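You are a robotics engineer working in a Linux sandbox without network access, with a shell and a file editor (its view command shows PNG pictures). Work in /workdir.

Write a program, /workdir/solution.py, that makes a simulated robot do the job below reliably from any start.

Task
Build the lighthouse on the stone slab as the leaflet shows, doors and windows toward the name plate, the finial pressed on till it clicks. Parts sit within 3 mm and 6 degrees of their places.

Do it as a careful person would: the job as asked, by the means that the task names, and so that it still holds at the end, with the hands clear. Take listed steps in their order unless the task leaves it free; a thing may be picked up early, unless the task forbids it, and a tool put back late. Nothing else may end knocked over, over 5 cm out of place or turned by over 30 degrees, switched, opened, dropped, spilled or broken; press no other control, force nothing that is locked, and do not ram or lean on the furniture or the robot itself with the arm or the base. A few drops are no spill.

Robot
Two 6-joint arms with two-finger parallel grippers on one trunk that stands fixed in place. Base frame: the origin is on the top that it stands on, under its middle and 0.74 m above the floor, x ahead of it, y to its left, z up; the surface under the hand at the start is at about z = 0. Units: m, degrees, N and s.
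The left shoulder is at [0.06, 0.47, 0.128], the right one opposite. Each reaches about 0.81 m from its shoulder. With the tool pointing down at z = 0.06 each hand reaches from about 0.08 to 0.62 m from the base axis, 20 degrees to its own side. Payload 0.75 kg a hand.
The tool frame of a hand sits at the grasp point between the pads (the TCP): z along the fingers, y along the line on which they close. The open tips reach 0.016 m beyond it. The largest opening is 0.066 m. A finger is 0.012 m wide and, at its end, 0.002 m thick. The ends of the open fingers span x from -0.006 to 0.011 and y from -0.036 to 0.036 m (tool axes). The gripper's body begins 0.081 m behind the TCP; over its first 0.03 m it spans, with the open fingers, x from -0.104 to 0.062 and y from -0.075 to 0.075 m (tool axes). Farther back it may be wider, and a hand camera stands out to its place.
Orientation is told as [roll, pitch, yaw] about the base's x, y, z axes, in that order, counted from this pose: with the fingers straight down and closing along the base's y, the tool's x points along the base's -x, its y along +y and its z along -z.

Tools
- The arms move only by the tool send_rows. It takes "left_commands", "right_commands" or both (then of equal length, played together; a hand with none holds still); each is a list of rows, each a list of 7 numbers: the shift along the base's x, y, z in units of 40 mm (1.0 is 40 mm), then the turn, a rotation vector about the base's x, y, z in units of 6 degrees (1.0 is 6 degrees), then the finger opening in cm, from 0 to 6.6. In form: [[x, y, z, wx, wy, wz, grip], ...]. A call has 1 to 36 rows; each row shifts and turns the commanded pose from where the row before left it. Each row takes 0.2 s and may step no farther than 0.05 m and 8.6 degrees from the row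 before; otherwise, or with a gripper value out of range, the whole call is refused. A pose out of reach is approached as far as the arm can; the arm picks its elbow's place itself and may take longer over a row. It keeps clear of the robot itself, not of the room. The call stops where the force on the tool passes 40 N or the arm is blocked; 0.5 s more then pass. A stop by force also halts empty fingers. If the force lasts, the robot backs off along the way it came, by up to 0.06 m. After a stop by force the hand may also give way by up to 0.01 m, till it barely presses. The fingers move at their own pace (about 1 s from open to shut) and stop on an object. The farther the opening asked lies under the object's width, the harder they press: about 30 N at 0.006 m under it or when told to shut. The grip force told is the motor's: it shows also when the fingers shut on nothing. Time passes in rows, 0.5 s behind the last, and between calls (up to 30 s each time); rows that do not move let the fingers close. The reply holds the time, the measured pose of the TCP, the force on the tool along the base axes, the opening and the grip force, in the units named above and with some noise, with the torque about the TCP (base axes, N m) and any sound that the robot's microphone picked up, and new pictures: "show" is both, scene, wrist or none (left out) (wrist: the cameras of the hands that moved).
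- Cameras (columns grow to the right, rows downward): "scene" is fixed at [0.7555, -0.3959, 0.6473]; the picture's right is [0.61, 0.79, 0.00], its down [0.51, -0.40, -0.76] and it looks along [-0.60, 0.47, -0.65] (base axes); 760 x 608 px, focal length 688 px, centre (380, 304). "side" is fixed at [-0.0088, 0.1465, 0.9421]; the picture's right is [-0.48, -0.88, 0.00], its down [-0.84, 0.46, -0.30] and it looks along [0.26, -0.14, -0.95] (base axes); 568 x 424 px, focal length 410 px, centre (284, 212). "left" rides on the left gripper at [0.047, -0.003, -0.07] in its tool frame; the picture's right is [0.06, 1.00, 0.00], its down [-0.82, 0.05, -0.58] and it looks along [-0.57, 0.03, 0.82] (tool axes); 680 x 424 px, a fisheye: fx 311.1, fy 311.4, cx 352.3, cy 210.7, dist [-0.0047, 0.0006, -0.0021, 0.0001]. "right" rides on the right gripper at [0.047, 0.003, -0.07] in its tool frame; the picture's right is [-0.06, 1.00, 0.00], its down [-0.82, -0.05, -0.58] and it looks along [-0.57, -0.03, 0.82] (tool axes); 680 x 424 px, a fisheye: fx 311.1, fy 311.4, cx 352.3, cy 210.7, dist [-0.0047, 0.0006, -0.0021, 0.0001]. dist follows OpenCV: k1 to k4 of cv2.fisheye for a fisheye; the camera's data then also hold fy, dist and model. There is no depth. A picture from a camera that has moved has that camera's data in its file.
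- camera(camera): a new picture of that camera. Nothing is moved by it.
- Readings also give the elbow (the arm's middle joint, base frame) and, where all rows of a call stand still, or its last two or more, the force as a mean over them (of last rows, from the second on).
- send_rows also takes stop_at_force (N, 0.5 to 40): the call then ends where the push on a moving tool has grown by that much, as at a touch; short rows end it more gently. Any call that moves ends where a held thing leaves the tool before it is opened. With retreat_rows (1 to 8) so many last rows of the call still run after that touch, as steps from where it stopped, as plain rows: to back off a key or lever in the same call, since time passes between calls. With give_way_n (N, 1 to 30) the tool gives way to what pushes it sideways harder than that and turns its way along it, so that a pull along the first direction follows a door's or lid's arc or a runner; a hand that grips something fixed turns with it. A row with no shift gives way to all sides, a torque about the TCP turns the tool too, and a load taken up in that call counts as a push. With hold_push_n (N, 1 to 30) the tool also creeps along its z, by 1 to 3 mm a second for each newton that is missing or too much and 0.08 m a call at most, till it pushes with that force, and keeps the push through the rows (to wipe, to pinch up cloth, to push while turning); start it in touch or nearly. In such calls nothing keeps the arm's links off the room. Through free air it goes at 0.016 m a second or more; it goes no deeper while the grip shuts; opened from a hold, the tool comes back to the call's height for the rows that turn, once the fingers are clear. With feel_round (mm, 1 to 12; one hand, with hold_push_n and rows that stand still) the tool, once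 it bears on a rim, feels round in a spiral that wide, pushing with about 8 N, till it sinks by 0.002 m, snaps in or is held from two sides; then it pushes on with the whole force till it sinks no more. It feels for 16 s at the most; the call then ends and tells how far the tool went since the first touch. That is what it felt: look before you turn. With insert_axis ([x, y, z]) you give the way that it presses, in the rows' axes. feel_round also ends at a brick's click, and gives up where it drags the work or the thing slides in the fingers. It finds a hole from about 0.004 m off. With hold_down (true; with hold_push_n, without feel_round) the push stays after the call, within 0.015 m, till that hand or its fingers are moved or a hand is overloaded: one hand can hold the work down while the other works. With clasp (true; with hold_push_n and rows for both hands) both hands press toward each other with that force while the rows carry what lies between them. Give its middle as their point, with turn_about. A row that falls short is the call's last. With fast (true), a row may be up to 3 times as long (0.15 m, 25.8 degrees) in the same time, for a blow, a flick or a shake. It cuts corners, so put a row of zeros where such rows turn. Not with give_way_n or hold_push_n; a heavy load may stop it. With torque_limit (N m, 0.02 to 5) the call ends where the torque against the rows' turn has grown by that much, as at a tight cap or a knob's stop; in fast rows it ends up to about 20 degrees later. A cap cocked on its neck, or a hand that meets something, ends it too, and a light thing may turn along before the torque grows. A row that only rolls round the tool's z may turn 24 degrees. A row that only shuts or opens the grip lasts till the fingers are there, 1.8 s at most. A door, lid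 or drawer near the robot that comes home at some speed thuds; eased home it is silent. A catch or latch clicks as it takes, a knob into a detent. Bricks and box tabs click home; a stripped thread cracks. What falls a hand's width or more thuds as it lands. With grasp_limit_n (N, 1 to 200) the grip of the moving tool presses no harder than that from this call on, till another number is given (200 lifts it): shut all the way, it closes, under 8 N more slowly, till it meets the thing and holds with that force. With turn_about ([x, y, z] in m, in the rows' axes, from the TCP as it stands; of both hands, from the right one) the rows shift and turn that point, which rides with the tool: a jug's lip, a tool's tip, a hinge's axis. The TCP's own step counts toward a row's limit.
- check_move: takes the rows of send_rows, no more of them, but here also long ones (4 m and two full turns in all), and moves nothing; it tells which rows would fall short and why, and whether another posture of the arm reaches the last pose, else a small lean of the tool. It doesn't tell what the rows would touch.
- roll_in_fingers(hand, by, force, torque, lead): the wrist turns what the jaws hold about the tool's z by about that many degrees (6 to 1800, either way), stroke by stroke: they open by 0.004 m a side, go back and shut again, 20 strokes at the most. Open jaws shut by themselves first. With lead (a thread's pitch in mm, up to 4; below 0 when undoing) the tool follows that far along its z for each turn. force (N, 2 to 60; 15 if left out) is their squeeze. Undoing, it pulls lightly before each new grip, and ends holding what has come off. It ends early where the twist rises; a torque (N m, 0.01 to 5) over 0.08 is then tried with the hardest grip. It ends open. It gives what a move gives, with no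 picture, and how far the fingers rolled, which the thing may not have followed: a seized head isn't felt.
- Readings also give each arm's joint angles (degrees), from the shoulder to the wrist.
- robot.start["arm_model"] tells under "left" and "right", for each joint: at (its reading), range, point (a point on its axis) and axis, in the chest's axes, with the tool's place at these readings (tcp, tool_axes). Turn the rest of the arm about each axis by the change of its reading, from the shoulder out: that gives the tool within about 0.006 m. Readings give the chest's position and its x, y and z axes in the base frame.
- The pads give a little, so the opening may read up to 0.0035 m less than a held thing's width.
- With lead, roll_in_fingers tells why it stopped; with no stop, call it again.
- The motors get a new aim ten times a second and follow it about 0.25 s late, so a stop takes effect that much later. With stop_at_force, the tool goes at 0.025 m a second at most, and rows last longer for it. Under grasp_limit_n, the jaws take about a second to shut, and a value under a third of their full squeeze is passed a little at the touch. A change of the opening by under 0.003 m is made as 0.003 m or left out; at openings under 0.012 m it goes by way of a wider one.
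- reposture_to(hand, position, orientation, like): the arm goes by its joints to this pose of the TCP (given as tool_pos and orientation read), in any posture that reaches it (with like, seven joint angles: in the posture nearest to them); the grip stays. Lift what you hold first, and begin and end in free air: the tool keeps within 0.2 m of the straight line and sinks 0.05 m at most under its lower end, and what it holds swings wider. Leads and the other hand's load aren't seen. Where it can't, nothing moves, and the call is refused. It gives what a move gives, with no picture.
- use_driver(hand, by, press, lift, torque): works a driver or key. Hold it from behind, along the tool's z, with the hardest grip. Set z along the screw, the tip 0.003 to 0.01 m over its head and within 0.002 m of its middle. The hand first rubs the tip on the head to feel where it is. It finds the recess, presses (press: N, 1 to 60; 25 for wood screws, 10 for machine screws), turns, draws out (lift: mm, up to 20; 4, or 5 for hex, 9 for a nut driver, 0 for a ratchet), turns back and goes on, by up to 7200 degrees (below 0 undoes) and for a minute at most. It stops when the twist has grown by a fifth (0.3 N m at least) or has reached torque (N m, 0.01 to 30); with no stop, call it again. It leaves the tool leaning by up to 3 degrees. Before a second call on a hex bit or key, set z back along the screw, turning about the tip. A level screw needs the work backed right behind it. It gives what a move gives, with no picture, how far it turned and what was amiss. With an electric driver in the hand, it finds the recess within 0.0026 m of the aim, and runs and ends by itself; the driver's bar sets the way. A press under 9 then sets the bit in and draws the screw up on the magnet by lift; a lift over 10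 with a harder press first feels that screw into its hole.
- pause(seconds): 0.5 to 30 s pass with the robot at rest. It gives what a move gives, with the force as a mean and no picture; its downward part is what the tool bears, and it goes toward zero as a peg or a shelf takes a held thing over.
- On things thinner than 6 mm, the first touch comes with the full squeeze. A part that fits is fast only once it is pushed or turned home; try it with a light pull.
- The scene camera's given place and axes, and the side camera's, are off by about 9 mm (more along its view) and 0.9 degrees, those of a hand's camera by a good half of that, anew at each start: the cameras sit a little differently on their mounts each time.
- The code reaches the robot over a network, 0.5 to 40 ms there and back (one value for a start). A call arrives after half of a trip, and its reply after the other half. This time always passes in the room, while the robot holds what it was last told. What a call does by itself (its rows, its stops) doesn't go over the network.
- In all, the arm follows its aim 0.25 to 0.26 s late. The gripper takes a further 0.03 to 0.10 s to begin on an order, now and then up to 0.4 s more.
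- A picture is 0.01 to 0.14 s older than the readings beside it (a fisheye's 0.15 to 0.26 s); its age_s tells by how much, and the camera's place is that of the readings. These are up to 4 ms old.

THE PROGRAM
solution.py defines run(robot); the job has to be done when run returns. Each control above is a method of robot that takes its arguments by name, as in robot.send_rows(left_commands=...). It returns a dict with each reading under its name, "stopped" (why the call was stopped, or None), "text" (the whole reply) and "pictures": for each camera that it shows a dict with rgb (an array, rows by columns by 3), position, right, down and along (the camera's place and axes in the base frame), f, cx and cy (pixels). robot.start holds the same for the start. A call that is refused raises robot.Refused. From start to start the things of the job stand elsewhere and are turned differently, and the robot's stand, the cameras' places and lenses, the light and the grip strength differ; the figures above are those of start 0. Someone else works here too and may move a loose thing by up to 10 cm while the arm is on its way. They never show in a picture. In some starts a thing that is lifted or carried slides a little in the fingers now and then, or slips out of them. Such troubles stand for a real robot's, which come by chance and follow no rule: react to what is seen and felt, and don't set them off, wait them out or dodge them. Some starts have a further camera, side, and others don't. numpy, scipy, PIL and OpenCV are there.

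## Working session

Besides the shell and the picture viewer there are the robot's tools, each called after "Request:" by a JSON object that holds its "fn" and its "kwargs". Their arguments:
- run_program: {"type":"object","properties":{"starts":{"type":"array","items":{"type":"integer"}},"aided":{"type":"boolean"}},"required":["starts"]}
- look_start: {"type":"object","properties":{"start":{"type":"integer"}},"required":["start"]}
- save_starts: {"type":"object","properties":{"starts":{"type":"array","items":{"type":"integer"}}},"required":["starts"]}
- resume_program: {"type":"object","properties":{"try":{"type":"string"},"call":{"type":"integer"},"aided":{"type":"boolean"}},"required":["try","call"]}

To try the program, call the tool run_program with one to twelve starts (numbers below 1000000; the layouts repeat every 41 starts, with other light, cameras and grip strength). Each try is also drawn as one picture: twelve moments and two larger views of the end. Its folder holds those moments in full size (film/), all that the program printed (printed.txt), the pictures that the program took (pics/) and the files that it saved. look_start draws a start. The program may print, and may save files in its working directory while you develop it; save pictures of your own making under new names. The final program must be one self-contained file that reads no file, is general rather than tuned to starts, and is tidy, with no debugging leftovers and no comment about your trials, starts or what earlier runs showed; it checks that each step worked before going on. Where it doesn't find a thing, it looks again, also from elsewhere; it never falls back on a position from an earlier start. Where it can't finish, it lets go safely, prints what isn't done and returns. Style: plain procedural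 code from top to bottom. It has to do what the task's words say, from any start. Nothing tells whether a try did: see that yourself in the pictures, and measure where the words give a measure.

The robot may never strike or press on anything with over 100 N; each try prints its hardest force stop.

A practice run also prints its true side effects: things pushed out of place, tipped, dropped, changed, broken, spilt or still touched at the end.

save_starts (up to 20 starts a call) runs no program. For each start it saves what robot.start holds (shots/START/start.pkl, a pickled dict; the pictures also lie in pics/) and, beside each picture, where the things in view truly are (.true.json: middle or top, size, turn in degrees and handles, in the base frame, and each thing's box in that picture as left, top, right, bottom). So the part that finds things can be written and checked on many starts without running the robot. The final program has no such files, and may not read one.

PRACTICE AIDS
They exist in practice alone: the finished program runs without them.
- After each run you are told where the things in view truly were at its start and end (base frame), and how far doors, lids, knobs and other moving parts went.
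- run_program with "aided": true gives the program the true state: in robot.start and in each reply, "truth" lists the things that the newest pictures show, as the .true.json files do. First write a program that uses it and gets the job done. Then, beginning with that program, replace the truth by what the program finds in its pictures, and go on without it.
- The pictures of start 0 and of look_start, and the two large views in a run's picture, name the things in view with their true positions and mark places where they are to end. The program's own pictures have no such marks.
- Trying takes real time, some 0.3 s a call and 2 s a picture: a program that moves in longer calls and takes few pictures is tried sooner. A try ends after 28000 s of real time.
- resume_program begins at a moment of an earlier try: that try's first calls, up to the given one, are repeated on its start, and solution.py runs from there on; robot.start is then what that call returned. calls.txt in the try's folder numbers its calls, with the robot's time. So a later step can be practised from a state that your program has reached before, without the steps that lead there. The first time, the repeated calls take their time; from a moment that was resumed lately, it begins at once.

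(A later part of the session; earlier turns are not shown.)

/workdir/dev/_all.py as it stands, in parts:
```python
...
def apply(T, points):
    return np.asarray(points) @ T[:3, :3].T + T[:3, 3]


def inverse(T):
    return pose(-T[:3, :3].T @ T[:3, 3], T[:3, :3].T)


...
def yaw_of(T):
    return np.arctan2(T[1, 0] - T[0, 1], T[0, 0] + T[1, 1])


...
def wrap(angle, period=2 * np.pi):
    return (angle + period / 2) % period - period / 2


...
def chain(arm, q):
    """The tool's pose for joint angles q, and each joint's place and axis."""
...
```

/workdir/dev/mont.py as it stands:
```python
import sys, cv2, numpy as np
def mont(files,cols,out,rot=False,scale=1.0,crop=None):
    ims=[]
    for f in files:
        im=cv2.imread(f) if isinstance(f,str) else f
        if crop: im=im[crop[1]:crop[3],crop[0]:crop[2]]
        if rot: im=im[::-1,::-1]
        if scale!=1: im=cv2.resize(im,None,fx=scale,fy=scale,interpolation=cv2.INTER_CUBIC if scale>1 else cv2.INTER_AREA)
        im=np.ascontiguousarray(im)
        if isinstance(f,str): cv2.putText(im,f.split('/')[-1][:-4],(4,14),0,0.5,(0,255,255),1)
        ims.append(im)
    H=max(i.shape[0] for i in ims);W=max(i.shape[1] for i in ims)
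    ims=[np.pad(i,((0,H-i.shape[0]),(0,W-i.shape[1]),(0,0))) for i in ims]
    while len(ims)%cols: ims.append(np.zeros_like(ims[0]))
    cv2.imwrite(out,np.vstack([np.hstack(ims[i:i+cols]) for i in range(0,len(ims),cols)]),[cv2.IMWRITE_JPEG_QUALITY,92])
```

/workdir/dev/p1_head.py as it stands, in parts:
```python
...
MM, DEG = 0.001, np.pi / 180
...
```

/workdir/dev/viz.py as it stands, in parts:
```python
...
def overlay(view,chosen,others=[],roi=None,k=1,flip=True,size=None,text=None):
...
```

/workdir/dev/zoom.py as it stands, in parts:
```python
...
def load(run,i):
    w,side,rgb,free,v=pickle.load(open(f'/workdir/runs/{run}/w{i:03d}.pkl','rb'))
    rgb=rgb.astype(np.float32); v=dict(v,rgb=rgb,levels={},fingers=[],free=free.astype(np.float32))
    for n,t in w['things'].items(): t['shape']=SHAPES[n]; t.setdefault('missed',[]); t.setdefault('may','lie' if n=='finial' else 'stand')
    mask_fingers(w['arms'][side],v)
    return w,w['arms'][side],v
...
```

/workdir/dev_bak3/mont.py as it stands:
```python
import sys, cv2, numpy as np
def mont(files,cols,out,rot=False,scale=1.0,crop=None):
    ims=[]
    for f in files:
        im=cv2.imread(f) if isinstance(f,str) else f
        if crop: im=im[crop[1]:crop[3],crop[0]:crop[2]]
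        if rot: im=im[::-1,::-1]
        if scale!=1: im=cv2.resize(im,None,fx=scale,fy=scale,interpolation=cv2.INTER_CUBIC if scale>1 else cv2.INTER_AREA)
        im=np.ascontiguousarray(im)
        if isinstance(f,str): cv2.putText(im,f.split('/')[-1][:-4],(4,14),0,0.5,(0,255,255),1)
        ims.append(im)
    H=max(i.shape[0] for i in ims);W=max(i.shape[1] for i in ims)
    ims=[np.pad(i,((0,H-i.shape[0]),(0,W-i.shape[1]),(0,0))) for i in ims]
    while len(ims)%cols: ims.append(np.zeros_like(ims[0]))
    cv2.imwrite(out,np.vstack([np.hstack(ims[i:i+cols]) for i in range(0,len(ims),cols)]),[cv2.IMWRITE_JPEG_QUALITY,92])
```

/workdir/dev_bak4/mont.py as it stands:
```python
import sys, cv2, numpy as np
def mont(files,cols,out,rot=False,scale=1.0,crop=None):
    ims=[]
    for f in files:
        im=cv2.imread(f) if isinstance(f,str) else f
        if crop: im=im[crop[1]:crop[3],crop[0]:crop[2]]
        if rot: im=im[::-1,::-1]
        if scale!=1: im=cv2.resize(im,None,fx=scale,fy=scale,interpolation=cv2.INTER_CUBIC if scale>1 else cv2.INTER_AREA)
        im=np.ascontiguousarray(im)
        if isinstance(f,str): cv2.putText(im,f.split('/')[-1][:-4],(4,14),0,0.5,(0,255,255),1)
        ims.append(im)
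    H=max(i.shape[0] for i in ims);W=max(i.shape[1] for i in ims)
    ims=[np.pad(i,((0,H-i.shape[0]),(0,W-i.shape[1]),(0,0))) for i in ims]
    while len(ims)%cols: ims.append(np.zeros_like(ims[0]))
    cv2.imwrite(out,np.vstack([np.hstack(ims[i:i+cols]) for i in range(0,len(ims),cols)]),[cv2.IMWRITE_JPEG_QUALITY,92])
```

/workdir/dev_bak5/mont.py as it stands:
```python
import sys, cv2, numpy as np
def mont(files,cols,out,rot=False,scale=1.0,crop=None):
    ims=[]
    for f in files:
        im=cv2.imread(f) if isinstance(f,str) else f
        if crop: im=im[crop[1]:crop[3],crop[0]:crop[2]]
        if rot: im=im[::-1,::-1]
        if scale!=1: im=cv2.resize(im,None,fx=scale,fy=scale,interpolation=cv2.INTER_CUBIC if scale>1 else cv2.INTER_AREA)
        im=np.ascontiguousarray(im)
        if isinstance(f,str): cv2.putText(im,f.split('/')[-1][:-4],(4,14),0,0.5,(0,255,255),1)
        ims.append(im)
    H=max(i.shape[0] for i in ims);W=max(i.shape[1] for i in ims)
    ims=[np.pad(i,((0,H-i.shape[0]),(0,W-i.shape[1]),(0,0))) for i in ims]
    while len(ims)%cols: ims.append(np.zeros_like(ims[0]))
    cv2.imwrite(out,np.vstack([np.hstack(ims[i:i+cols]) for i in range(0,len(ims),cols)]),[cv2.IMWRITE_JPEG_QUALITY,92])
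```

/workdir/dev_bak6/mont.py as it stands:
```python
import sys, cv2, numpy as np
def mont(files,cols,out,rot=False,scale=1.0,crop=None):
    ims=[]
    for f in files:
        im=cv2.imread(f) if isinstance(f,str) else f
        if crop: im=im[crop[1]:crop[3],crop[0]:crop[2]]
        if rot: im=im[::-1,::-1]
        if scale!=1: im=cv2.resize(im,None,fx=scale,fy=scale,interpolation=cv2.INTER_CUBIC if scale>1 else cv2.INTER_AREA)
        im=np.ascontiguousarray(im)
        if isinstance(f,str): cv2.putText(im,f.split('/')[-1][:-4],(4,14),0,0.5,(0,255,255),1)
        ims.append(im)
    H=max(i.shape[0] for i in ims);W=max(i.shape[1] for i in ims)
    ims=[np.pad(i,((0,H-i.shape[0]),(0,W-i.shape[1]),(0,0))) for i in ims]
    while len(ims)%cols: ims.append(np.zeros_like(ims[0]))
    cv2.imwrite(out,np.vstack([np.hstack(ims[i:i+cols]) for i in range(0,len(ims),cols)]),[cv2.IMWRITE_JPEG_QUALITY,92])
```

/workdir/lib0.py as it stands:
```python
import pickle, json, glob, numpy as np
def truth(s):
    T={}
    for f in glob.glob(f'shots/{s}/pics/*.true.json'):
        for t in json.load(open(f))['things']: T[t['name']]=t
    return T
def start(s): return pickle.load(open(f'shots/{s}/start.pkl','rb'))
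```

```bash
cd /workdir && cat dev/p3_fit.py dev/x_drop.py dev/x_dbg.py dev/x_rec.py dev/sm.sh dev/t_plan.py dev/mk.py
```

```text
# ---------------------------------------------------------------- fitting shapes to pictures

def middle(body):
    return apply(body["T"], (body["shape"]["low"] + body["shape"]["high"]) / 2)


def size_of(body):
    return np.linalg.norm(body["shape"]["high"] - body["shape"]["low"])


def expected_edges(view, chosen, others, spacing=4.0):
    """Visible edge points of the chosen bodies, each with the colour steps expected across it."""
    eye, focal = view["T"][:3, 3], view["focal"][0]
    bodies = chosen + others + [dict(shape=form, T=view["T"] @ T) for form, T in view["fingers"]]
    owner, local, points, tangents = [], [], [], []
    for i, body in enumerate(chosen):
        gap = np.clip(spacing * np.linalg.norm(middle(body) - eye) / focal, size_of(body) / 60, size_of(body) / 18)
        p, t = outline(body["shape"], apply(inverse(body["T"]), eye), gap)
        owner.append(np.full(len(p), i)), local.append(p)
        points.append(apply(body["T"], p)), tangents.append(t @ body["T"][:3, :3].T)
    owner, local, points, tangents = map(np.concatenate, (owner, local, points, tangents))
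    pixel = project(view, points)
    along = project(view, points + 1e-4 * tangents) - pixel
    distance = np.linalg.norm(points - eye, axis=1)
    normal = unit(along[:, ::-1] * [1, -1])
    keep = np.nonzero(in_sight(view, pixel + 3 * normal) & in_sight(view, pixel - 3 * normal)
                      & (np.linalg.norm(along, axis=1) * distance / focal > 0.25e-4))[0]

    def across(offsets):
        rays = rays_of(view, pixel[keep, None] + offsets[:, None] * normal[keep, None]).reshape(-1, 3)
        depth, facing, paint, index = cast(bodies, eye, rays)
        shaped = (len(keep), len(offsets))
        return depth.reshape(shaped), shade(paint, facing).reshape(*shaped, 3) @ OPPONENT, index.reshape(shaped)

    depth, colour, index = across(np.array([-0.4, 0.4]))
    keep = keep[(depth.max(1) > distance[keep] * (1 - 1.5 / focal)) & (index == owner[keep, None]).any(1)
                & (np.linalg.norm(colour[:, 1] - colour[:, 0], axis=1) > 15)]
    colour = across(np.arange(-3.5, 4))[1]
    sharp, soft = (gaussian_filter1d(colour, blur, axis=1, mode="nearest") for blur in (0.9, np.hypot(0.9, view["bleed"])))
    steps = np.diff(edge_tones(np.concatenate([sharp[..., :1], soft[..., 1:]], -1), soft[..., 0]), axis=1) * TAPER
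    return dict(owner=owner[keep], local=local[keep], pixel=pixel[keep], normal=normal[keep], steps=steps)


def edge_merit(view, edges, pixel, reach):
    """How well the picture shows each expected edge, for shifts of up to reach pixels across it.
    The step in brightness may differ from the expected one by what a shadow makes."""
    offsets = np.arange(-reach - 3.5, reach + 4)
    grid = pixel[..., None, :] + offsets[:, None] * edges["normal"][:, None]
    tangent = edges["normal"][:, None, ::-1] * [1, -1]
    colour = (sample(view["tones"], grid + 0.8 * tangent) + sample(view["tones"], grid - 0.8 * tangent)) / 2
    seen = np.lib.stride_tricks.sliding_window_view(np.diff(colour, axis=-2), 7, axis=-2)
    size = np.linalg.norm(edges["steps"], axis=(1, 2))[:, None] + 1e-6
    light, expected = seen[..., 0, :] @ SHARP_STEP, edges["steps"][:, None, :, 0] @ SHARP_STEP
    shadow = (light - expected).clip(-SHADOW_STEP, SHADOW_STEP)
    strength = np.einsum("...ndck,nkc->...nd", seen, edges["steps"]) + shadow * light
    strength = strength / np.sqrt(size ** 2 + 2 * shadow * expected + shadow ** 2 + 1e-4)
    likeness = strength / (np.sqrt(np.einsum("...ck,...ck,k->...", seen, seen, TAPER[:, 0])) + 1e-6)
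    merit = likeness.clip(0, 1) ** 3 * strength.clip(0) / (np.abs(strength) + 0.045 + 0.15 * size)
    return strength, merit * in_sight(view, grid[..., 3:-4, :])


def matched_edges(view, chosen, others, reach):
    """The expected edges with the place where each is found in the picture and how convincingly."""
    factor = max(1, reach // 4)
    view, reach = shrunk(view, factor), reach // factor
    edges = expected_edges(view, chosen, others, 4.0 if reach < 5 else 7.0)
    strength, merit = edge_merit(view, edges, edges["pixel"], reach + 1)
    before, here, after = strength[:, :-2], strength[:, 1:-1], strength[:, 2:]
    shifts = np.arange(-reach, reach + 1)
    merit = merit[:, 1:-1] * ((here >= before) & (here > after))
    at = np.arange(len(merit)), (merit * np.exp(-0.7 * (shifts / reach) ** 2)).argmax(1)
    shift = shifts[at[1]] + (0.5 * (after - before)[at] / ((2 * here - before - after)[at].clip(1e-6))).clip(-0.5, 0.5)
    return dict(edges, found=(edges["pixel"] + shift[:, None] * edges["normal"] + 0.5) * factor - 0.5, merit=merit[at])


def edge_errors(view, body, edges, mine):
    """Distances (pixels) of a body's edges from the found ones, and their slopes by a step in the body's own axes."""
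    points = apply(body["T"], edges["local"][mine])
    pixels = project(view, points + 1e-5 * np.vstack([np.zeros(3), body["T"][:3, :3].T])[:, None])
    errors = ((pixels - edges["found"][mine]) * edges["normal"][mine]).sum(-1)
    slope = (errors[1:] - errors[0]).T / 1e-5
    return errors[0], np.c_[slope, np.cross(edges["local"][mine], slope)]


def model_error(view, body):
    """Covariance of the error with which one picture shows a body's pose, however many edges it has."""
    ray = (middle(body) - view["T"][:3, 3]) @ body["T"][:3, :3]
    pixel = np.linalg.norm(ray) / view["focal"][0]
    cov = np.diag(np.repeat([0.1 * MM + 0.15 * pixel, (0.2 * MM + 0.4 * pixel) / size_of(body)], 3) ** 2)
    cov[:3, :3] += np.outer(ray, ray) * ((0.1 * MM + 0.4 * pixel) / size_of(body)) ** 2
    return cov


def fit(view, chosen, others, movers, cov, reaches, hand=None, matches=None):
    """Shift the movers (whose poses have the covariance cov, in their own axes) till the chosen bodies' edges lie on those
    in the picture; the camera rides on hand. Notes in each chosen body how many of its edges were in sight and what share
    of them was found. Returns the step taken and the covariance after it."""
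    origins, step = [mover["T"] for mover in movers], np.zeros(len(cov))
    rows = {id(mover): slice(6 * k, 6 * k + 6) for k, mover in enumerate(movers)}
    for reach in reaches:
        edges, matches = matches or matched_edges(view, chosen, others, reach), None
        for tolerance in np.maximum(reach * np.array([1.0, 0.6, 0.35, 0.25]), 0.6):
            H, g = np.zeros_like(cov), np.zeros(len(cov))
            for i, body in enumerate(chosen):
                mine = edges["owner"] == i
                if not mine.any():
                    continue
                error, J = edge_errors(view, body, edges, mine)
                weight = 4 * edges["merit"][mine] ** 2 / (1 + (error / tolerance) ** 2) ** 2 / max(1, reach / 3) ** 2
                h = J.T @ (J * weight[:, None])
                soften = np.linalg.inv(np.eye(6) + h @ model_error(view, body))
                link = np.zeros((6, len(cov)))
                link[:, rows[id(body)]] = np.eye(6)
                if hand is not None:
                    link[:, rows[id(hand)]] = -adjoint(inverse(hand["T"]) @ body["T"])
                H, g = H + link.T @ soften @ h @ link, g + link.T @ soften @ J.T @ (weight * error)
            after = np.linalg.solve(np.eye(len(cov)) + cov @ H, cov)
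            step = after @ (H @ step - g)
            for mover, origin in zip(movers, origins):
                mover["T"] = origin @ nudged(np.eye(4), step[rows[id(mover)]])
            if hand is not None:
                view["T"] = hand["T"] @ hand["mount"]
    for i, body in enumerate(chosen):
        mine = edges["owner"] == i
        support = edges["merit"][mine] * np.exp(-0.5 * edge_errors(view, body, edges, mine)[0] ** 2)
        body.update(edges=len(support), support=support.sum() / max(1, len(support)), matches=edges)
    return step, (after + after.T) / 2


def spread(T, sigma, frame=None):
    """Covariance, in the own axes of T, of errors with these sizes along and about the axes of a frame, or else of the base."""
    lever = adjoint(inverse(pose(T[:3, 3]) if frame is None else frame) @ T)
    return lever @ np.diag(np.square(sigma)) @ lever.T

_dropped=set(); _rng=[None]
_fit_in=fit_in
def fit_in(world,arm,part,yaw):
    if _rng[0] is None: _rng[0]=np.random.default_rng(int(world['robot'].start['pictures']['left']['rgb'].sum()))
    if part['name'] not in _dropped and _rng[0].random()<0.6: _W['drop']=_rng[0].uniform(0.1,0.9)
    _dropped.add(part['name'])
    return _fit_in(world,arm,part,yaw)
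_send2=send
def send(world,arm,commands,**k):
    f=_W.pop('drop',None)
    if f is None: return _send2(world,arm,commands,**k)
    if _send2(world,arm,commands[:max(1,int(f*len(commands)))]):
        log('    !! TESTDROP',arm['holds']['name'],arm['holds']['T'][:3,3]*1e3)
        set_fingers(world,arm,arm['width']+9*MM); set_fingers(world,arm,0)
    arm['bumped']=True
    return False

_LOG=open('log.txt','w'); _W={}; _TRUTH={}
def log(*a): print(*a,file=_LOG); _LOG.flush()
_NAMES={'stone slab':'slab','black gallery':'gallery','yellow lamp':'lamp','clear lantern':'lantern','green dome':'dome','white cottage':'cottage','red roof':'roof','orange life ring':'life ring','brass finial':'finial','lighthouse leaflet':'leaflet'}
def _tname(t): return _NAMES.get(t['name'],t['name'])
def _rel(world,part):
    b=world['things'][STEPS[part['name']]['base']]
    return difference(part['T'],seat_of(world,part,yaw_of(part['T'])))*SC if b['known'] else None
_study=study; _n=[0]
def study(world,arm,view,wanted=None):
    before=arm['T']; pb=_W.get('part') and _W['part']['T']; t0=time.process_time(); sc0={n:t['score'] for n,t in world['things'].items()}
    pickle.dump((dict({k:v for k,v in world.items() if k not in('robot','things','movers','arms')},**_slim(world)),arm['side'],view['rgb'].clip(0,255).round().astype(np.uint8),view['free']>0,{k:view[k] for k in('T','dist','focal','centre')}),open(f'w{_n[0]:03d}.pkl','wb'))
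    _study(world,arm,view,wanted)
    r=world['robot']; tr={_tname(t):t for t in r.last.get('truth',[])}
    for n,t in tr.items():
        o=_TRUTH.get(n)
        if o and np.linalg.norm(np.subtract(t['centre'],o['centre']))>.004 and not (n==_W.get('part',{}).get('name') and _W.get('stage') not in('close_on','look_at')): log('    !! MOVED',n,np.array(o['centre'])*1e3,np.array(t['centre'])*1e3,'tilt',t['tilt'],'since V',o['v'])
        t['v']=_n[0]
    _TRUTH.update(tr)
    im=view['rgb'][...,::-1].clip(0,255).astype(np.uint8).copy()
    for t in known_things(world):
        e=t.get('matches')
        if not t.get('edges') or e is None: continue
        ok=e['merit']>.2
        for u,f,m in zip(e['pixel'],e['found'],ok): cv2.circle(im,tuple(u.round().astype(int).tolist()),1,(0,255,0) if m and np.linalg.norm(u-f)<1 else (255,0,255),-1)
    im=np.ascontiguousarray(im[::-1,::-1]); p=_W.get('part')
    cv2.putText(im,f"{_n[0]} {p and p['name']} {_W.get('stage')}",(90,416),0,.6,(0,255,255),1); cv2.imwrite(f'v{_n[0]:03d}.jpg',im)
    s=f"  V{_n[0]} {arm['side'][0]} t{r.t:.0f} c{r.n} hand{difference(arm['T'],before)*SC}"
    if p and p['known']:
        b=world['things'][STEPS[p['name']]['base']]
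        s+=f" part{difference(p['T'],pb)*SC} {p.get('support',0):.2f}/{p.get('edges')} base {b.get('support',0):.2f}/{b.get('edges')}"
        if b['known'] and np.abs(_rel(world,p)[:2]).max()<30: s+=f" REL{_rel(world,p)}"
        if p['name'] in tr: s+=f" err{(middle(p)-tr[p['name']]['centre'])*1e3} tilt{tr[p['name']]['tilt']}"+(f" yaw{wrap(yaw_of(p['T'])/DEG-tr[p['name']]['yaw'],360):.0f}" if has_front(p) else '')
    log(s,['LOST '+n for n,t in world['things'].items() if sc0[n] and not t['score']] or '',f'{time.process_time()-t0:.1f}s'); _n[0]+=1
def _slim(world):
    for t in world['things'].values(): t.pop('matches',None)
    return {k:world[k] for k in('things','movers','arms')}
_adopt=adopt
def adopt(world,arm,view,thing,match):
    old=thing['score']; _adopt(world,arm,view,thing,match); tr={_tname(t):t for t in world['robot'].last.get('truth',[])}; t=tr.get(thing['name']) or _TRUTH.get(thing['name'])
    log('    adopt',thing['name'],f"{old:.2f}>{match['score']:.2f}",middle(thing)*1e3,f"up{thing['T'][2,2]:.1f}",f"err{(middle(thing)-t['centre'])*1e3} tilt{t['tilt']}" if t else '')
_cl=check_load
def check_load(world,arm,view):
    b=arm['holds']['T']; _cl(world,arm,view)
    if arm['holds']['T'] is not b: log('    !! SLID',arm['holds']['name'],difference(arm['holds']['T'],b)*SC)
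_tr=take_readings
def take_readings(world,r):
    held=[a['holds'] for a in world['arms'].values()]; _tr(world,r)
    extra=[l for l in r['text'].split('\n') if not l.startswith(('left_','right_','chest','t:','left joints allow','right joints allow','stops so far'))]
    if extra: log('    !! c',world['robot'].n,[e.replace('hand out of reach, approached as far as the arm can','SHORT')[:130] for e in extra])
    for h,a in zip(held,world['arms'].values()):
        if h is not None and a['holds'] is None: log('    !! DROPPED',h['name'],a['width'])
_send=send
def send(world,arm,commands,**k):
    r=_send(world,arm,commands,**k)
    if _W.get('stage')=='press_home': log('      p',arm['T'][:3,3]*1e3,rotvec(arm['T'][:3,:3]@tool_axes(0,0))/DEG,arm['force'])
    return r
_route=route
def route(*a):
    r=_route(*a)
    if r[0]>0: log('    !! NARROW',_W.get('stage'),round(r[0]*1e3,1))
    return r
_steer=steer
def steer(world,arm,body,error):
    b=body['T']; r=_steer(world,arm,body,error)
    log('      s',error*SC,'->',difference(body['T'],b)*SC,'F',arm['force'],'' if r else 'STOP')
    return r
def _staged(f):
    def g(world,*a,**k):
        old=_W.get('stage'); _W['stage']=f.__name__
        for x in a:
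            if isinstance(x,dict) and x.get('name') in PARTS: _W['part']=x
        t0=time.process_time(); r=f(world,*a,**k); arm=a[0] if a and isinstance(a[0],dict) and 'side' in a[0] else None
        log(' ',f.__name__,_W.get('part',{}).get('name'),'=>',r if isinstance(r,(bool,np.bool_,float,str)) or r is None else (r['arm']['side'],round(r['merit'],2),'tilt',round(np.arctan2(-r['grip'][2,0],-r['grip'][2,2])/DEG)) if isinstance(r,dict) and 'merit' in r else type(r).__name__,f"w{arm['width']*1e3:.1f} q{(arm['q']/DEG).round()}" if arm else '',f'{time.process_time()-t0:.1f}s')
        _W['stage']=old; return r
    return g
for _f in 'next_move close_on fit_in see_on_seat set_down travel press_home carry look_at survey inspect'.split():
    if _f in globals(): globals()[_f]=_staged(globals()[_f])

_close=close_on
def close_on(world,part,plan):
    tilt=lambda T: round(np.arctan2(-T[2,0],-T[2,2])/DEG)
    log(f"PLAN {part['name']} {plan['arm']['side']} {plan['merit']:.1f} pick {tilt(part['T']@plan['grip'])} place {tilt(plan['goal']@plan['grip'])} w{plan['width']*1e3:.0f} open{plan['opening']*1e3:.0f} to",plan['goal'][:3,3]*1e3,'' if plan['direct'] else f"detour up{part['T'][2,2]:.1f}>{plan['goal'][2,2]:.1f}")
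    return _close(world,part,plan)
_run=run
def run(robot):
    try: _run(Recorder(robot))
    except Exception: print(traceback.format_exc()); log(traceback.format_exc())
    print('calls/pics',_n[0],'cpu',round(time.process_time()))


import pickle, time, traceback
class Recorder:
    def __init__(s,robot): s.r=robot; s.start=robot.start; s.Refused=robot.Refused; s.n=0; s.t=0; s.pics=0
    def __getattr__(s,k):
        def call(**kw):
            r=getattr(s.r,k)(**kw); s.n+=1; s.pics+=len(r.get('pictures') or ()); s.last=r; s.t=r.get('t',getattr(s,'t',0)); return r
        return call
np.set_printoptions(precision=1,suppress=True,linewidth=200)
SC=np.array([1e3]*3+[1/DEG]*3)
#!/bin/bash
for d in /workdir/runs/$1*; do echo "== ${d##*/} $(grep -c '^  V' $d/log.txt) views; $(head -1 $d/printed.txt | cut -c1-100)"; awk '/^  V[0-9]/{v=$1} /LOST|!!|=> False|Traceback|Error|detour|adopt.*tilt[1-9][0-9]/{ if ($0 ~ /heard: snap/) next; s=$0; if (s ~ /LOST/) sub(/.*\[.LOST/,"LOST",s); gsub(/  +/," ",s); print v, s}' $d/log.txt | cut -c1-${2:-130} | head -${3:-14}; done
from viz import *
import time,os; os.chdir('/workdir'); sys.path.insert(0,'/workdir')
import lib0
class Fake: pass
def make(s):
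    r=Fake(); r.start=lib0.start(s); w=make_world(r); tr={tname(t):t for t in lib0.truth(s).values()}
    for n,t in tr.items():
        P=upright(*t['centre'][:2],t['foot_top_z'][0] if n in PARTS else 0,t['yaw']*DEG); believe(w,w['things'][n],P,[1e-3]*6); w['things'][n]['score']=1
    return w,tr
def desc(p): return 'NONE' if p is None else f"{'' if p['direct'] else '~'}{p['arm']['side'][0]}{p['merit']:.1f}/{np.arctan2(-(p['goal'] @ p['grip'])[2,0],-(p['goal'] @ p['grip'])[2,2])/DEG:.0f}"
def chainplan(w,part):
    out=[]
    for _ in range(4):
        p=next_move(w,part); out.append(desc(p))
        if p is None: break
        part['T']=p['goal']
        if p['direct']: break
    return '>'.join(out),p
def press(w,part):
    hand, obstacles = hand_points(WIDEST), known_things(w, [part])
    return max((round(comfort(arm, tips_on(part, tool_axes(a*DEG,t*DEG)), 22 * MM, hand, obstacles, 0, 2),1),arm['side'][0],t) for arm in w['arms'].values() for a in range(0,360,15) for t in range(0,40,5))
if __name__=="__main__":
  top=sys.argv[1]=='top'; rng=np.random.default_rng(0)
  for s in map(int,sys.argv[1+top:]):
    w,tr=make(s); out=f'{s}:'; t0=time.time()
    for n in PARTS:
        part=w['things'][n]; T0=part['T']
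        for turn in TOPPLED[n] if top else []:
            part['T']=pose(T0[:3,3])@attitudes(part,turn,[rng.uniform(0,360)])[0]; t1=time.time()
            print(s,n,turn,chainplan(w,part)[0],f'{time.time()-t1:.0f}s',flush=True)
        part['T']=T0
        d,p=chainplan(w,part); out+=' '+d
        part['T']=p['goal'] if p else seat_of(w,part,0); part['built']=True
    print(out,'press %s %s %s'%press(w,part),f'{time.time()-t0:.0f}s',flush=True)
import glob,sys,types
def load(upto=9):
    src=''.join(open(f).read() for f in sorted(glob.glob('/workdir/dev/p[0-9]_*.py')) if int(f.split('/p')[-1][0])<=upto)
    if open('/workdir/dev/_all.py').read()!=src: open('/workdir/dev/_all.py','w').write(src)
    return src
if __name__=='__main__':
    open('/workdir/solution.py','w').write(load()+''.join(open(f).read() for f in sys.argv[1:]))
```

```bash
cd /workdir && export OMP_NUM_THREADS=1 && cat dev/zoom.py && sed -n 176,190p runs/028_start12/calls.txt | cut -c1-200 && cd dev && python3 - <<'E'
from zoom import *
for i in range(20,30):
    w,arm,view=load('028_start12',i)
    arm=w['arms']['left']
    P=chain(arm,arm['q']+arm['offsets'])[1]
    lf=w['things']['leaflet']
    pts=np.linspace(P[0],P[2],10)
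    d=[(apply(inverse(lf['T']),p)@lf['shape']['solids'][0]['planes'][:,:3].T+lf['shape']['solids'][0]['planes'][:,3]).max() for p in pts]
    pts=np.linspace(P[2],P[4],10)
    d2=[(apply(inverse(lf['T']),p)@lf['shape']['solids'][0]['planes'][:,:3].T+lf['shape']['solids'][0]['planes'][:,3]).max() for p in pts]
    print(i,(arm['q']/DEG).round(),(P[2]*1e3).round(),np.round(np.array(d)*1e3),np.round(np.array(d2)*1e3))
print(lf['T'][:3,3],yaw_of(lf['T'])/DEG,arm['links'])
import sys; sys.path.insert(0,'/workdir')
import os; os.chdir('/workdir')
import lib0
print([t for t in lib0.truth(12).values() if 'leaflet' in t['name']])
E
```

```text
from viz import *
def load(run,i):
    w,side,rgb,free,v=pickle.load(open(f'/workdir/runs/{run}/w{i:03d}.pkl','rb'))
    rgb=rgb.astype(np.float32); v=dict(v,rgb=rgb,levels={},fingers=[],free=free.astype(np.float32))
    for n,t in w['things'].items(): t['shape']=SHAPES[n]; t.setdefault('missed',[]); t.setdefault('may','lie' if n=='finial' else 'stand')
    mask_fingers(w['arms'][side],v)
    return w,w['arms'][side],v
if __name__=='__main__':
    ims=[]; size=int(sys.argv[1]); name=sys.argv[2]
    for a in sys.argv[3:]:
        run,idx=a.split(':')
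        for i in map(int,idx.split(',')):
            w,arm,v=load(run,i); track(w,arm,v); roi=roi_of(v,w['things'][name],size=size)
            ims+=[overlay(v,[],roi=roi,size=260,text=str(i)),overlay(v,[t for t in known_things(w) if t['name']!='leaflet'],roi=roi,size=260)]
    mont(ims,6,'/workdir/v/a.jpg')
176 354.0 s send_rows
177 355.6 s send_rows
178 356.9 s send_rows
179 357.6 s send_rows
180 357.7 s camera
181 368.8 s send_rows
182 376.5 s send_rows
183 378.4 s send_rows
184 379.2 s send_rows
185 379.9 s send_rows
186 380.0 s camera
187 383.5 s send_rows
188 384.2 s send_rows
189 384.9 s send_rows
190 385.7 s send_rows
20 [-43.  54.  43. -16.  60.  41.] [245. 304. 306.] [253. 232. 211. 190. 169. 148. 128. 107. 128. 153.] [153. 171. 188. 206. 224. 241. 259. 277. 294. 312.]
21 [-43.  55.  45. -17.  58.  42.] [245. 302. 304.] [253. 232. 211. 190. 169. 148. 127. 106. 127. 152.] [152. 169. 186. 203. 220. 237. 254. 271. 288. 305.]
22 [-42.  51.  43. -16.  65.  41.] [239. 312. 319.] [253. 233. 213. 193. 173. 154. 134. 114. 129. 154.] [154. 173. 192. 211. 229. 248. 267. 285. 304. 323.]
23 [ -8.  25. 101. -46.  61. 109.] [189. 453. 405.] [253. 249. 245. 242. 238. 235. 231. 228. 224. 220.] [220. 214. 207. 207. 222. 237. 252. 267. 281. 296.]
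24 [-11.  28. 103. -50.  53. 113.] [201. 444. 398.] [253. 248. 243. 238. 233. 228. 224. 219. 214. 209.] [209. 202. 194. 205. 217. 229. 241. 253. 265. 277.]
25 [-11.  27. 103. -48.  55. 110.] [194. 445. 402.] [253. 248. 243. 239. 234. 230. 225. 221. 216. 212.] [212. 204. 196. 204. 217. 230. 243. 256. 269. 282.]
26 [-63.  65.  27.  38.  72. -69.] [187. 225. 259.] [253. 224. 195. 166. 137. 109.  80.  51.  56.  72.] [ 72.  83.  93. 103. 113. 123. 134. 144. 154. 164.]
27 [-66.  64.  30.  39.  73. -71.] [177. 220. 260.] [253. 223. 194. 165. 136. 107.  78.  48.  48.  63.] [ 63.  71.  79.  87.  95. 103. 112. 120. 128. 136.]
28 [-10.   1.  72.   2. 108. -10.] [ 64. 469. 434.] [253. 252. 252. 252. 252. 252. 252. 252. 251. 251.] [251. 242. 234. 225. 216. 224. 256. 288. 320. 352.]
29 [-10.   1.  72.   2. 108. -10.] [ 64. 469. 434.] [253. 252. 252. 252. 252. 252. 252. 252. 251. 251.] [251. 242. 234. 225. 216. 224. 256. 288. 320. 352.]
[0.2 0.  0. ] 96.92179784693744 [0.3 0.3 0.2]
[{'name': 'lighthouse leaflet', 'centre': [0.178, 0.021, 0.133], 'size': [0.42, 0.193, 0.265], 'yaw': 91.0, 'tilt': 0, 'foot_top_z': [0.0, 0.265], 'box': [31, -139, 341, 42]}]
```

```bash
cd /workdir/dev && export OMP_NUM_THREADS=1 && python3 - <<'E'
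from zoom import *
import sys,glob; sys.path.insert(0,'/workdir')
import os; os.chdir('/workdir')
import lib0
for d in sorted(glob.glob('runs/02[0-8]_start*')):
    r=d.split('/')[1]; s=int(r.split('start')[1])%41
    try: w,arm,view=load(r,4)
    except Exception as e: print(r,'x'); continue
    lf=w['things']['leaflet']; t=[t for t in lib0.truth(s).values() if 'leaflet' in t['name']]
    if not t: print(r,'no truth'); continue
    t=t[0]
    print(r,lf['known'],((lf['T'][:2,3]-t['centre'][:2])*1e3).round(),round(wrap(yaw_of(lf['T'])/DEG-t['yaw'],360),1),t['centre'],t['yaw'],t['size'])
E
```

```text
020_start2 x
021_start2 x
022_start2 x
023_start101 True [114. -30.] -48.4 [0.577, 0.029, 0.133] -90.0 [0.42, 0.193, 0.265]
023_start12 True [-15.  -1.] 5.1 [0.178, 0.021, 0.133] 91.0 [0.42, 0.193, 0.265]
023_start39 True [ 7. -6.] -0.7 [0.567, 0.132, 0.133] -90.0 [0.42, 0.193, 0.265]
023_start4 True [11. -4.] -0.5 [0.586, 0.096, 0.133] -86.0 [0.42, 0.193, 0.265]
023_start43 True [ 5. -3.] 0.1 [0.595, 0.094, 0.133] -98.0 [0.42, 0.193, 0.265]
023_start7 True [19. -7.] -2.3 [0.596, 0.072, 0.133] -87.0 [0.42, 0.193, 0.265]
024_start10 True [11. -3.] 0.3 [0.541, 0.086, 0.133] -96.0 [0.42, 0.193, 0.265]
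024_start11 True [17.  0.] -0.2 [0.518, 0.056, 0.133] -92.0 [0.42, 0.193, 0.265]
024_start12 True [-4.  2.] 1.3 [0.178, 0.021, 0.133] 91.0 [0.42, 0.193, 0.265]
024_start3 True [ 8. -0.] 1.2 [0.533, 0.003, 0.133] -91.0 [0.42, 0.193, 0.265]
024_start4 True [10. -3.] -0.0 [0.586, 0.096, 0.133] -86.0 [0.42, 0.193, 0.265]
024_start6 True [10. -5.] -3.4 [0.573, 0.072, 0.133] -87.0 [0.42, 0.193, 0.265]
024_start8 True [ 6. -2.] 1.5 [0.579, -0.002, 0.133] -84.0 [0.42, 0.193, 0.265]
024_start9 True [18. -2.] 1.8 [0.552, 0.047, 0.133] -88.0 [0.42, 0.193, 0.265]
025_start11 x
026_start11 x
027_start1013 True [17. -0.] 3.6 [0.562, -0.005, 0.133] -92.0 [0.42, 0.193, 0.265]
027_start12 True [-17.  -3.] 5.9 [0.178, 0.021, 0.133] 91.0 [0.42, 0.193, 0.265]
027_start2014 True [11. -4.] -1.1 [0.593, 0.074, 0.133] -88.0 [0.42, 0.193, 0.265]
027_start3028 True [26. -9.] 0.8 [0.595, 0.076, 0.133] -93.0 [0.42, 0.193, 0.265]
027_start4 True [13. -4.] -1.1 [0.586, 0.096, 0.133] -86.0 [0.42, 0.193, 0.265]
027_start4021 True [20. -2.] -1.1 [0.533, 0.003, 0.133] -91.0 [0.42, 0.193, 0.265]
027_start5019 True [12. -1.] 0.8 [0.588, 0.05, 0.133] -83.0 [0.42, 0.193, 0.265]
027_start6020 True [19. -6.] 3.7 [0.513, 0.043, 0.133] -91.0 [0.42, 0.193, 0.265]
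028_start1013 True [16. -2.] 3.4 [0.562, -0.005, 0.133] -92.0 [0.42, 0.193, 0.265]
028_start12 True [-17.  -5.] 5.9 [0.178, 0.021, 0.133] 91.0 [0.42, 0.193, 0.265]
```

```bash
cd /workdir/dev && export OMP_NUM_THREADS=1 && cat viz.py | head -60 && python3 - <<'E'
from zoom import *
ims=[]
for r,idx in (('028_start12',(0,1,2)),('023_start101',(0,1,2)),('027_start3028',(0,1,3))):
    for i in idx:
        w,arm,v=load(r,i)
        ims.append(overlay(v,[w['things']['leaflet']],text=r+str(i)))
mont(ims,3,'/workdir/v/a.jpg')
E
```

```text
import sys; sys.path.insert(0,'/workdir/dev'); import mk; mk.load()
from _all import *
import pickle, glob
from mont import mont
np.set_printoptions(precision=1,suppress=True,linewidth=200)
SC=np.array([1e3]*3+[1/DEG]*3)
NAMES={'stone slab':'slab','black gallery':'gallery','yellow lamp':'lamp','clear lantern':'lantern','green dome':'dome','white cottage':'cottage','red roof':'roof','orange life ring':'life ring','brass finial':'finial','lighthouse leaflet':'leaflet'}
def tname(t): return ('tray' if t['centre'][1]>0 else 'other tray') if 'tray' in t['name'] else NAMES.get(t['name'],t['name'])
def events(run):
    f=open(f'/workdir/runs/{run}/events.pkl','rb')
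    while True:
        try: yield pickle.load(f)
        except (EOFError,pickle.UnpicklingError): return
def roi_of(view,body,m=12,size=None):
    f=body['shape'];c=np.array([(x,y,z) for x in(f['low'][0],f['high'][0]) for y in(f['low'][1],f['high'][1]) for z in(f['low'][2],f['high'][2])])
    u=project(view,apply(body['T'],c));H,W=view['rgb'].shape[:2]
    c=(u.min(0)+u.max(0))/2; s=size or (u.max(0)-u.min(0)).max()/2+m; s=min(s,H/2-1)
    c=np.clip(c,s,(W-s,H-s))
    return int(c[0]-s),int(c[1]-s),int(c[0]+s),int(c[1]+s)
def overlay(view,chosen,others=[],roi=None,k=1,flip=True,size=None,text=None):
    H,W=view['rgb'].shape[:2]; x0,y0,x1,y1=roi or (0,0,W,H)
    if size: k=size/(x1-x0)
    im=cv2.resize(view['rgb'][y0:y1,x0:x1,::-1].clip(0,255).astype(np.uint8),None,fx=k,fy=k,interpolation=cv2.INTER_CUBIC)
    if chosen:
        e=matched_edges(view,chosen,others,2)
        for u,f,m in zip(e['pixel'],e['found'],e['merit']):
            q=((u-(x0,y0)+.5)*k-.5).round().astype(int)
            good=m>0.2 and np.linalg.norm(u-f)<1
            cv2.circle(im,tuple(q.tolist()),1 if k>1.5 else 0,(0,255,0) if good else (255,0,255),-1)
    im=np.ascontiguousarray(im[::-1,::-1]) if flip else im
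    if text: cv2.putText(im,text,(3,13),0,0.45,(0,255,255),1)
    return im
```

View /workdir/v/a.jpg

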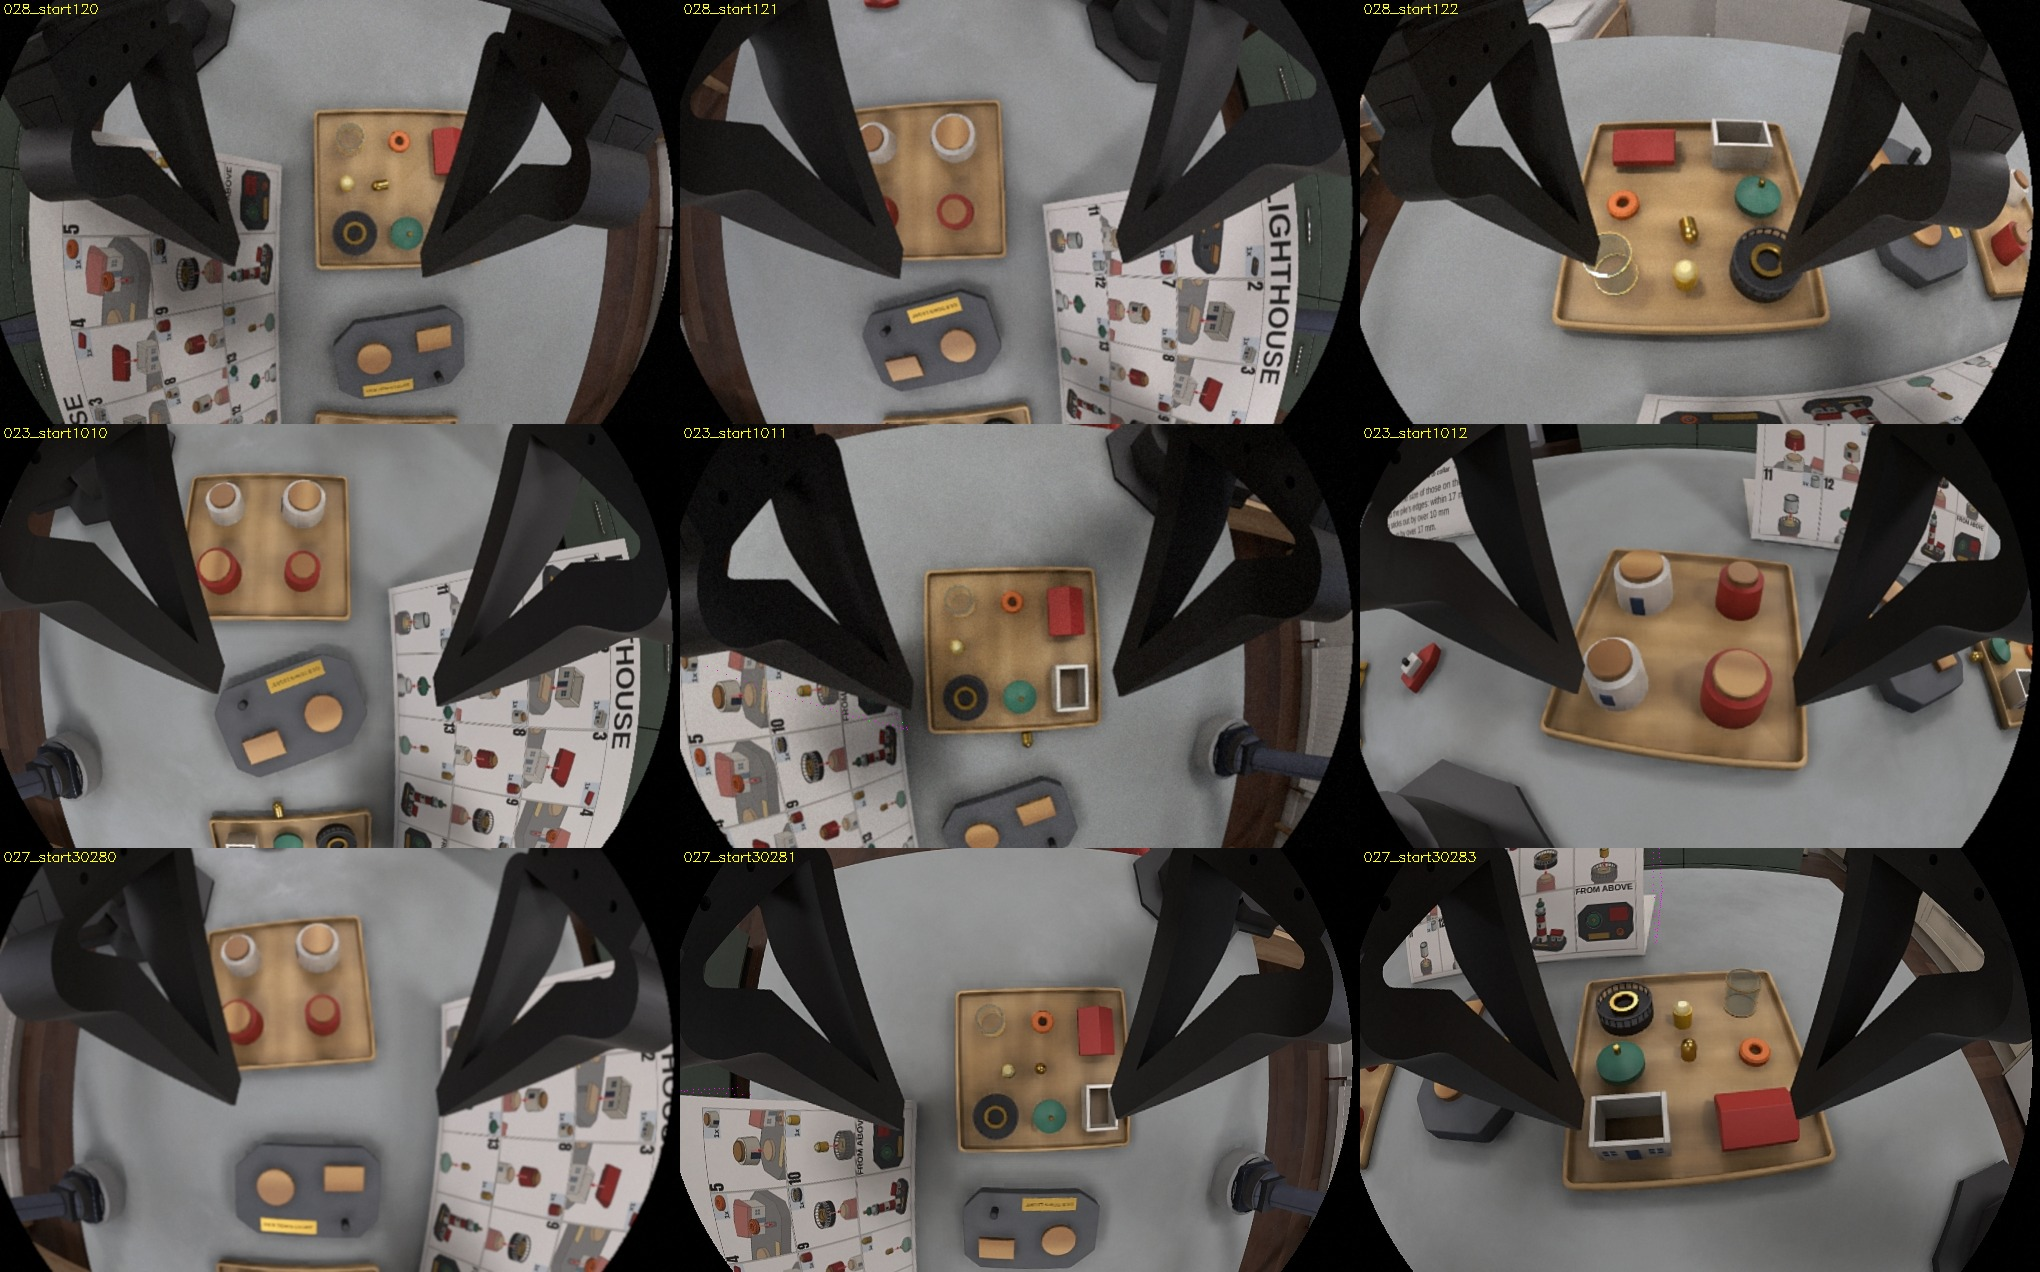

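```bash
cd /workdir && export OMP_NUM_THREADS=1 && python3 - <<'E'
import lib0,collections
c=collections.defaultdict(list)
for s in range(60):
    for t in lib0.truth(s).values(): c[t['name']].append((s,t))
for n,l in c.items():
    print(n,len(l))
    if len(l)<50:
        for s,t in l: print('   ',s,t['centre'],t['size'],t['yaw'])
for s,t in c['toy boat'][:41] if 'toy boat' in c else []: print(s,t['centre'],t['size'])
E
```

```text
stone slab 60
door drum 60
wide red drum 60
window drum 60
narrow red drum 60
black gallery 60
yellow lamp 60
clear lantern 60
green dome 60
white cottage 60
red roof 60
orange life ring 60
brass finial 60
lantern tray 60
tower tray 60
lighthouse leaflet 60
```

Request:
{"fn": "look_start", "kwargs": {"start": 101}}

```text
t: 0.0
left_tool_pos: [0.3091, 0.1711, 0.2836]
left_orientation: [0.6, 0.7, -0.1]
left_contact_force: [-0.4, 0.2, -1.1]
left_wrist_torque: [-0.02, -0.04, -0.01]
left_grip_width: 0.0659
left_grasp_force: 0.1
left_joint angles: [50.1, 7.8, 0.0, 69.5, 0.2, 103.7, 50.1]
left_elbow: [0.1241, 0.3929, 0.417]
right_tool_pos: [0.3341, -0.1126, 0.2393]
right_orientation: [-0.7, 0.5, 0.1]
right_contact_force: [0.1, 0.1, 0.3]
right_wrist_torque: [0.03, -0.03, 0.02]
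right_grip_width: 0.0659
right_grasp_force: 0.1
right_joint angles: [52.5, 19.8, 0.0, 60.9, -0.1, 100.2, 52.4]
right_elbow: [0.1559, -0.345, 0.39]
chest position: [-0.0001, 0.0001, 0.128]
chest axes: [[1.0, -0.0002, 0.0], [0.0002, 1.0, 0.0], [0.0, 0.0, 1.0]]
pictures: runs/029_start101/pics/000_scene.png, runs/029_start101/pics/000_right.png, runs/029_start101/pics/000_left.png, runs/029_start101/pics/000_side.png
```

View /workdir/runs/029_start101/pics/000_side.png

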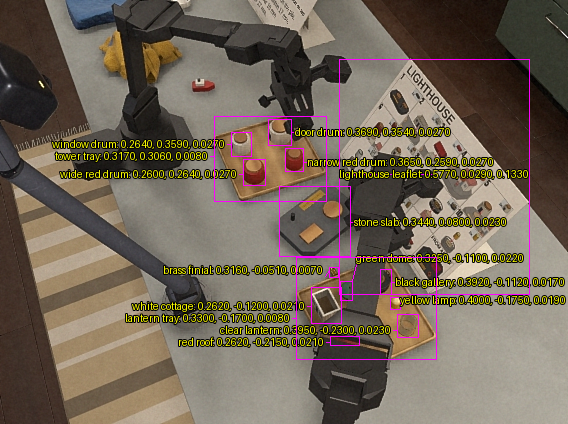

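```bash
cd /workdir && export OMP_NUM_THREADS=1 && python3 - <<'E'
import lib0,cv2,numpy as np,sys
sys.path.insert(0,'dev')
from mont import mont
ims=[]
for s in range(42):
    im=lib0.start(s)['pictures']['scene']['rgb'][...,::-1]
    im=cv2.resize(im,None,fx=0.36,fy=0.36,interpolation=cv2.INTER_AREA).copy(); cv2.putText(im,str(s),(3,15),0,.5,(0,255,255),1); ims.append(im)
mont(ims,7,'v/a.jpg')
E
```

```text
(no output)
```

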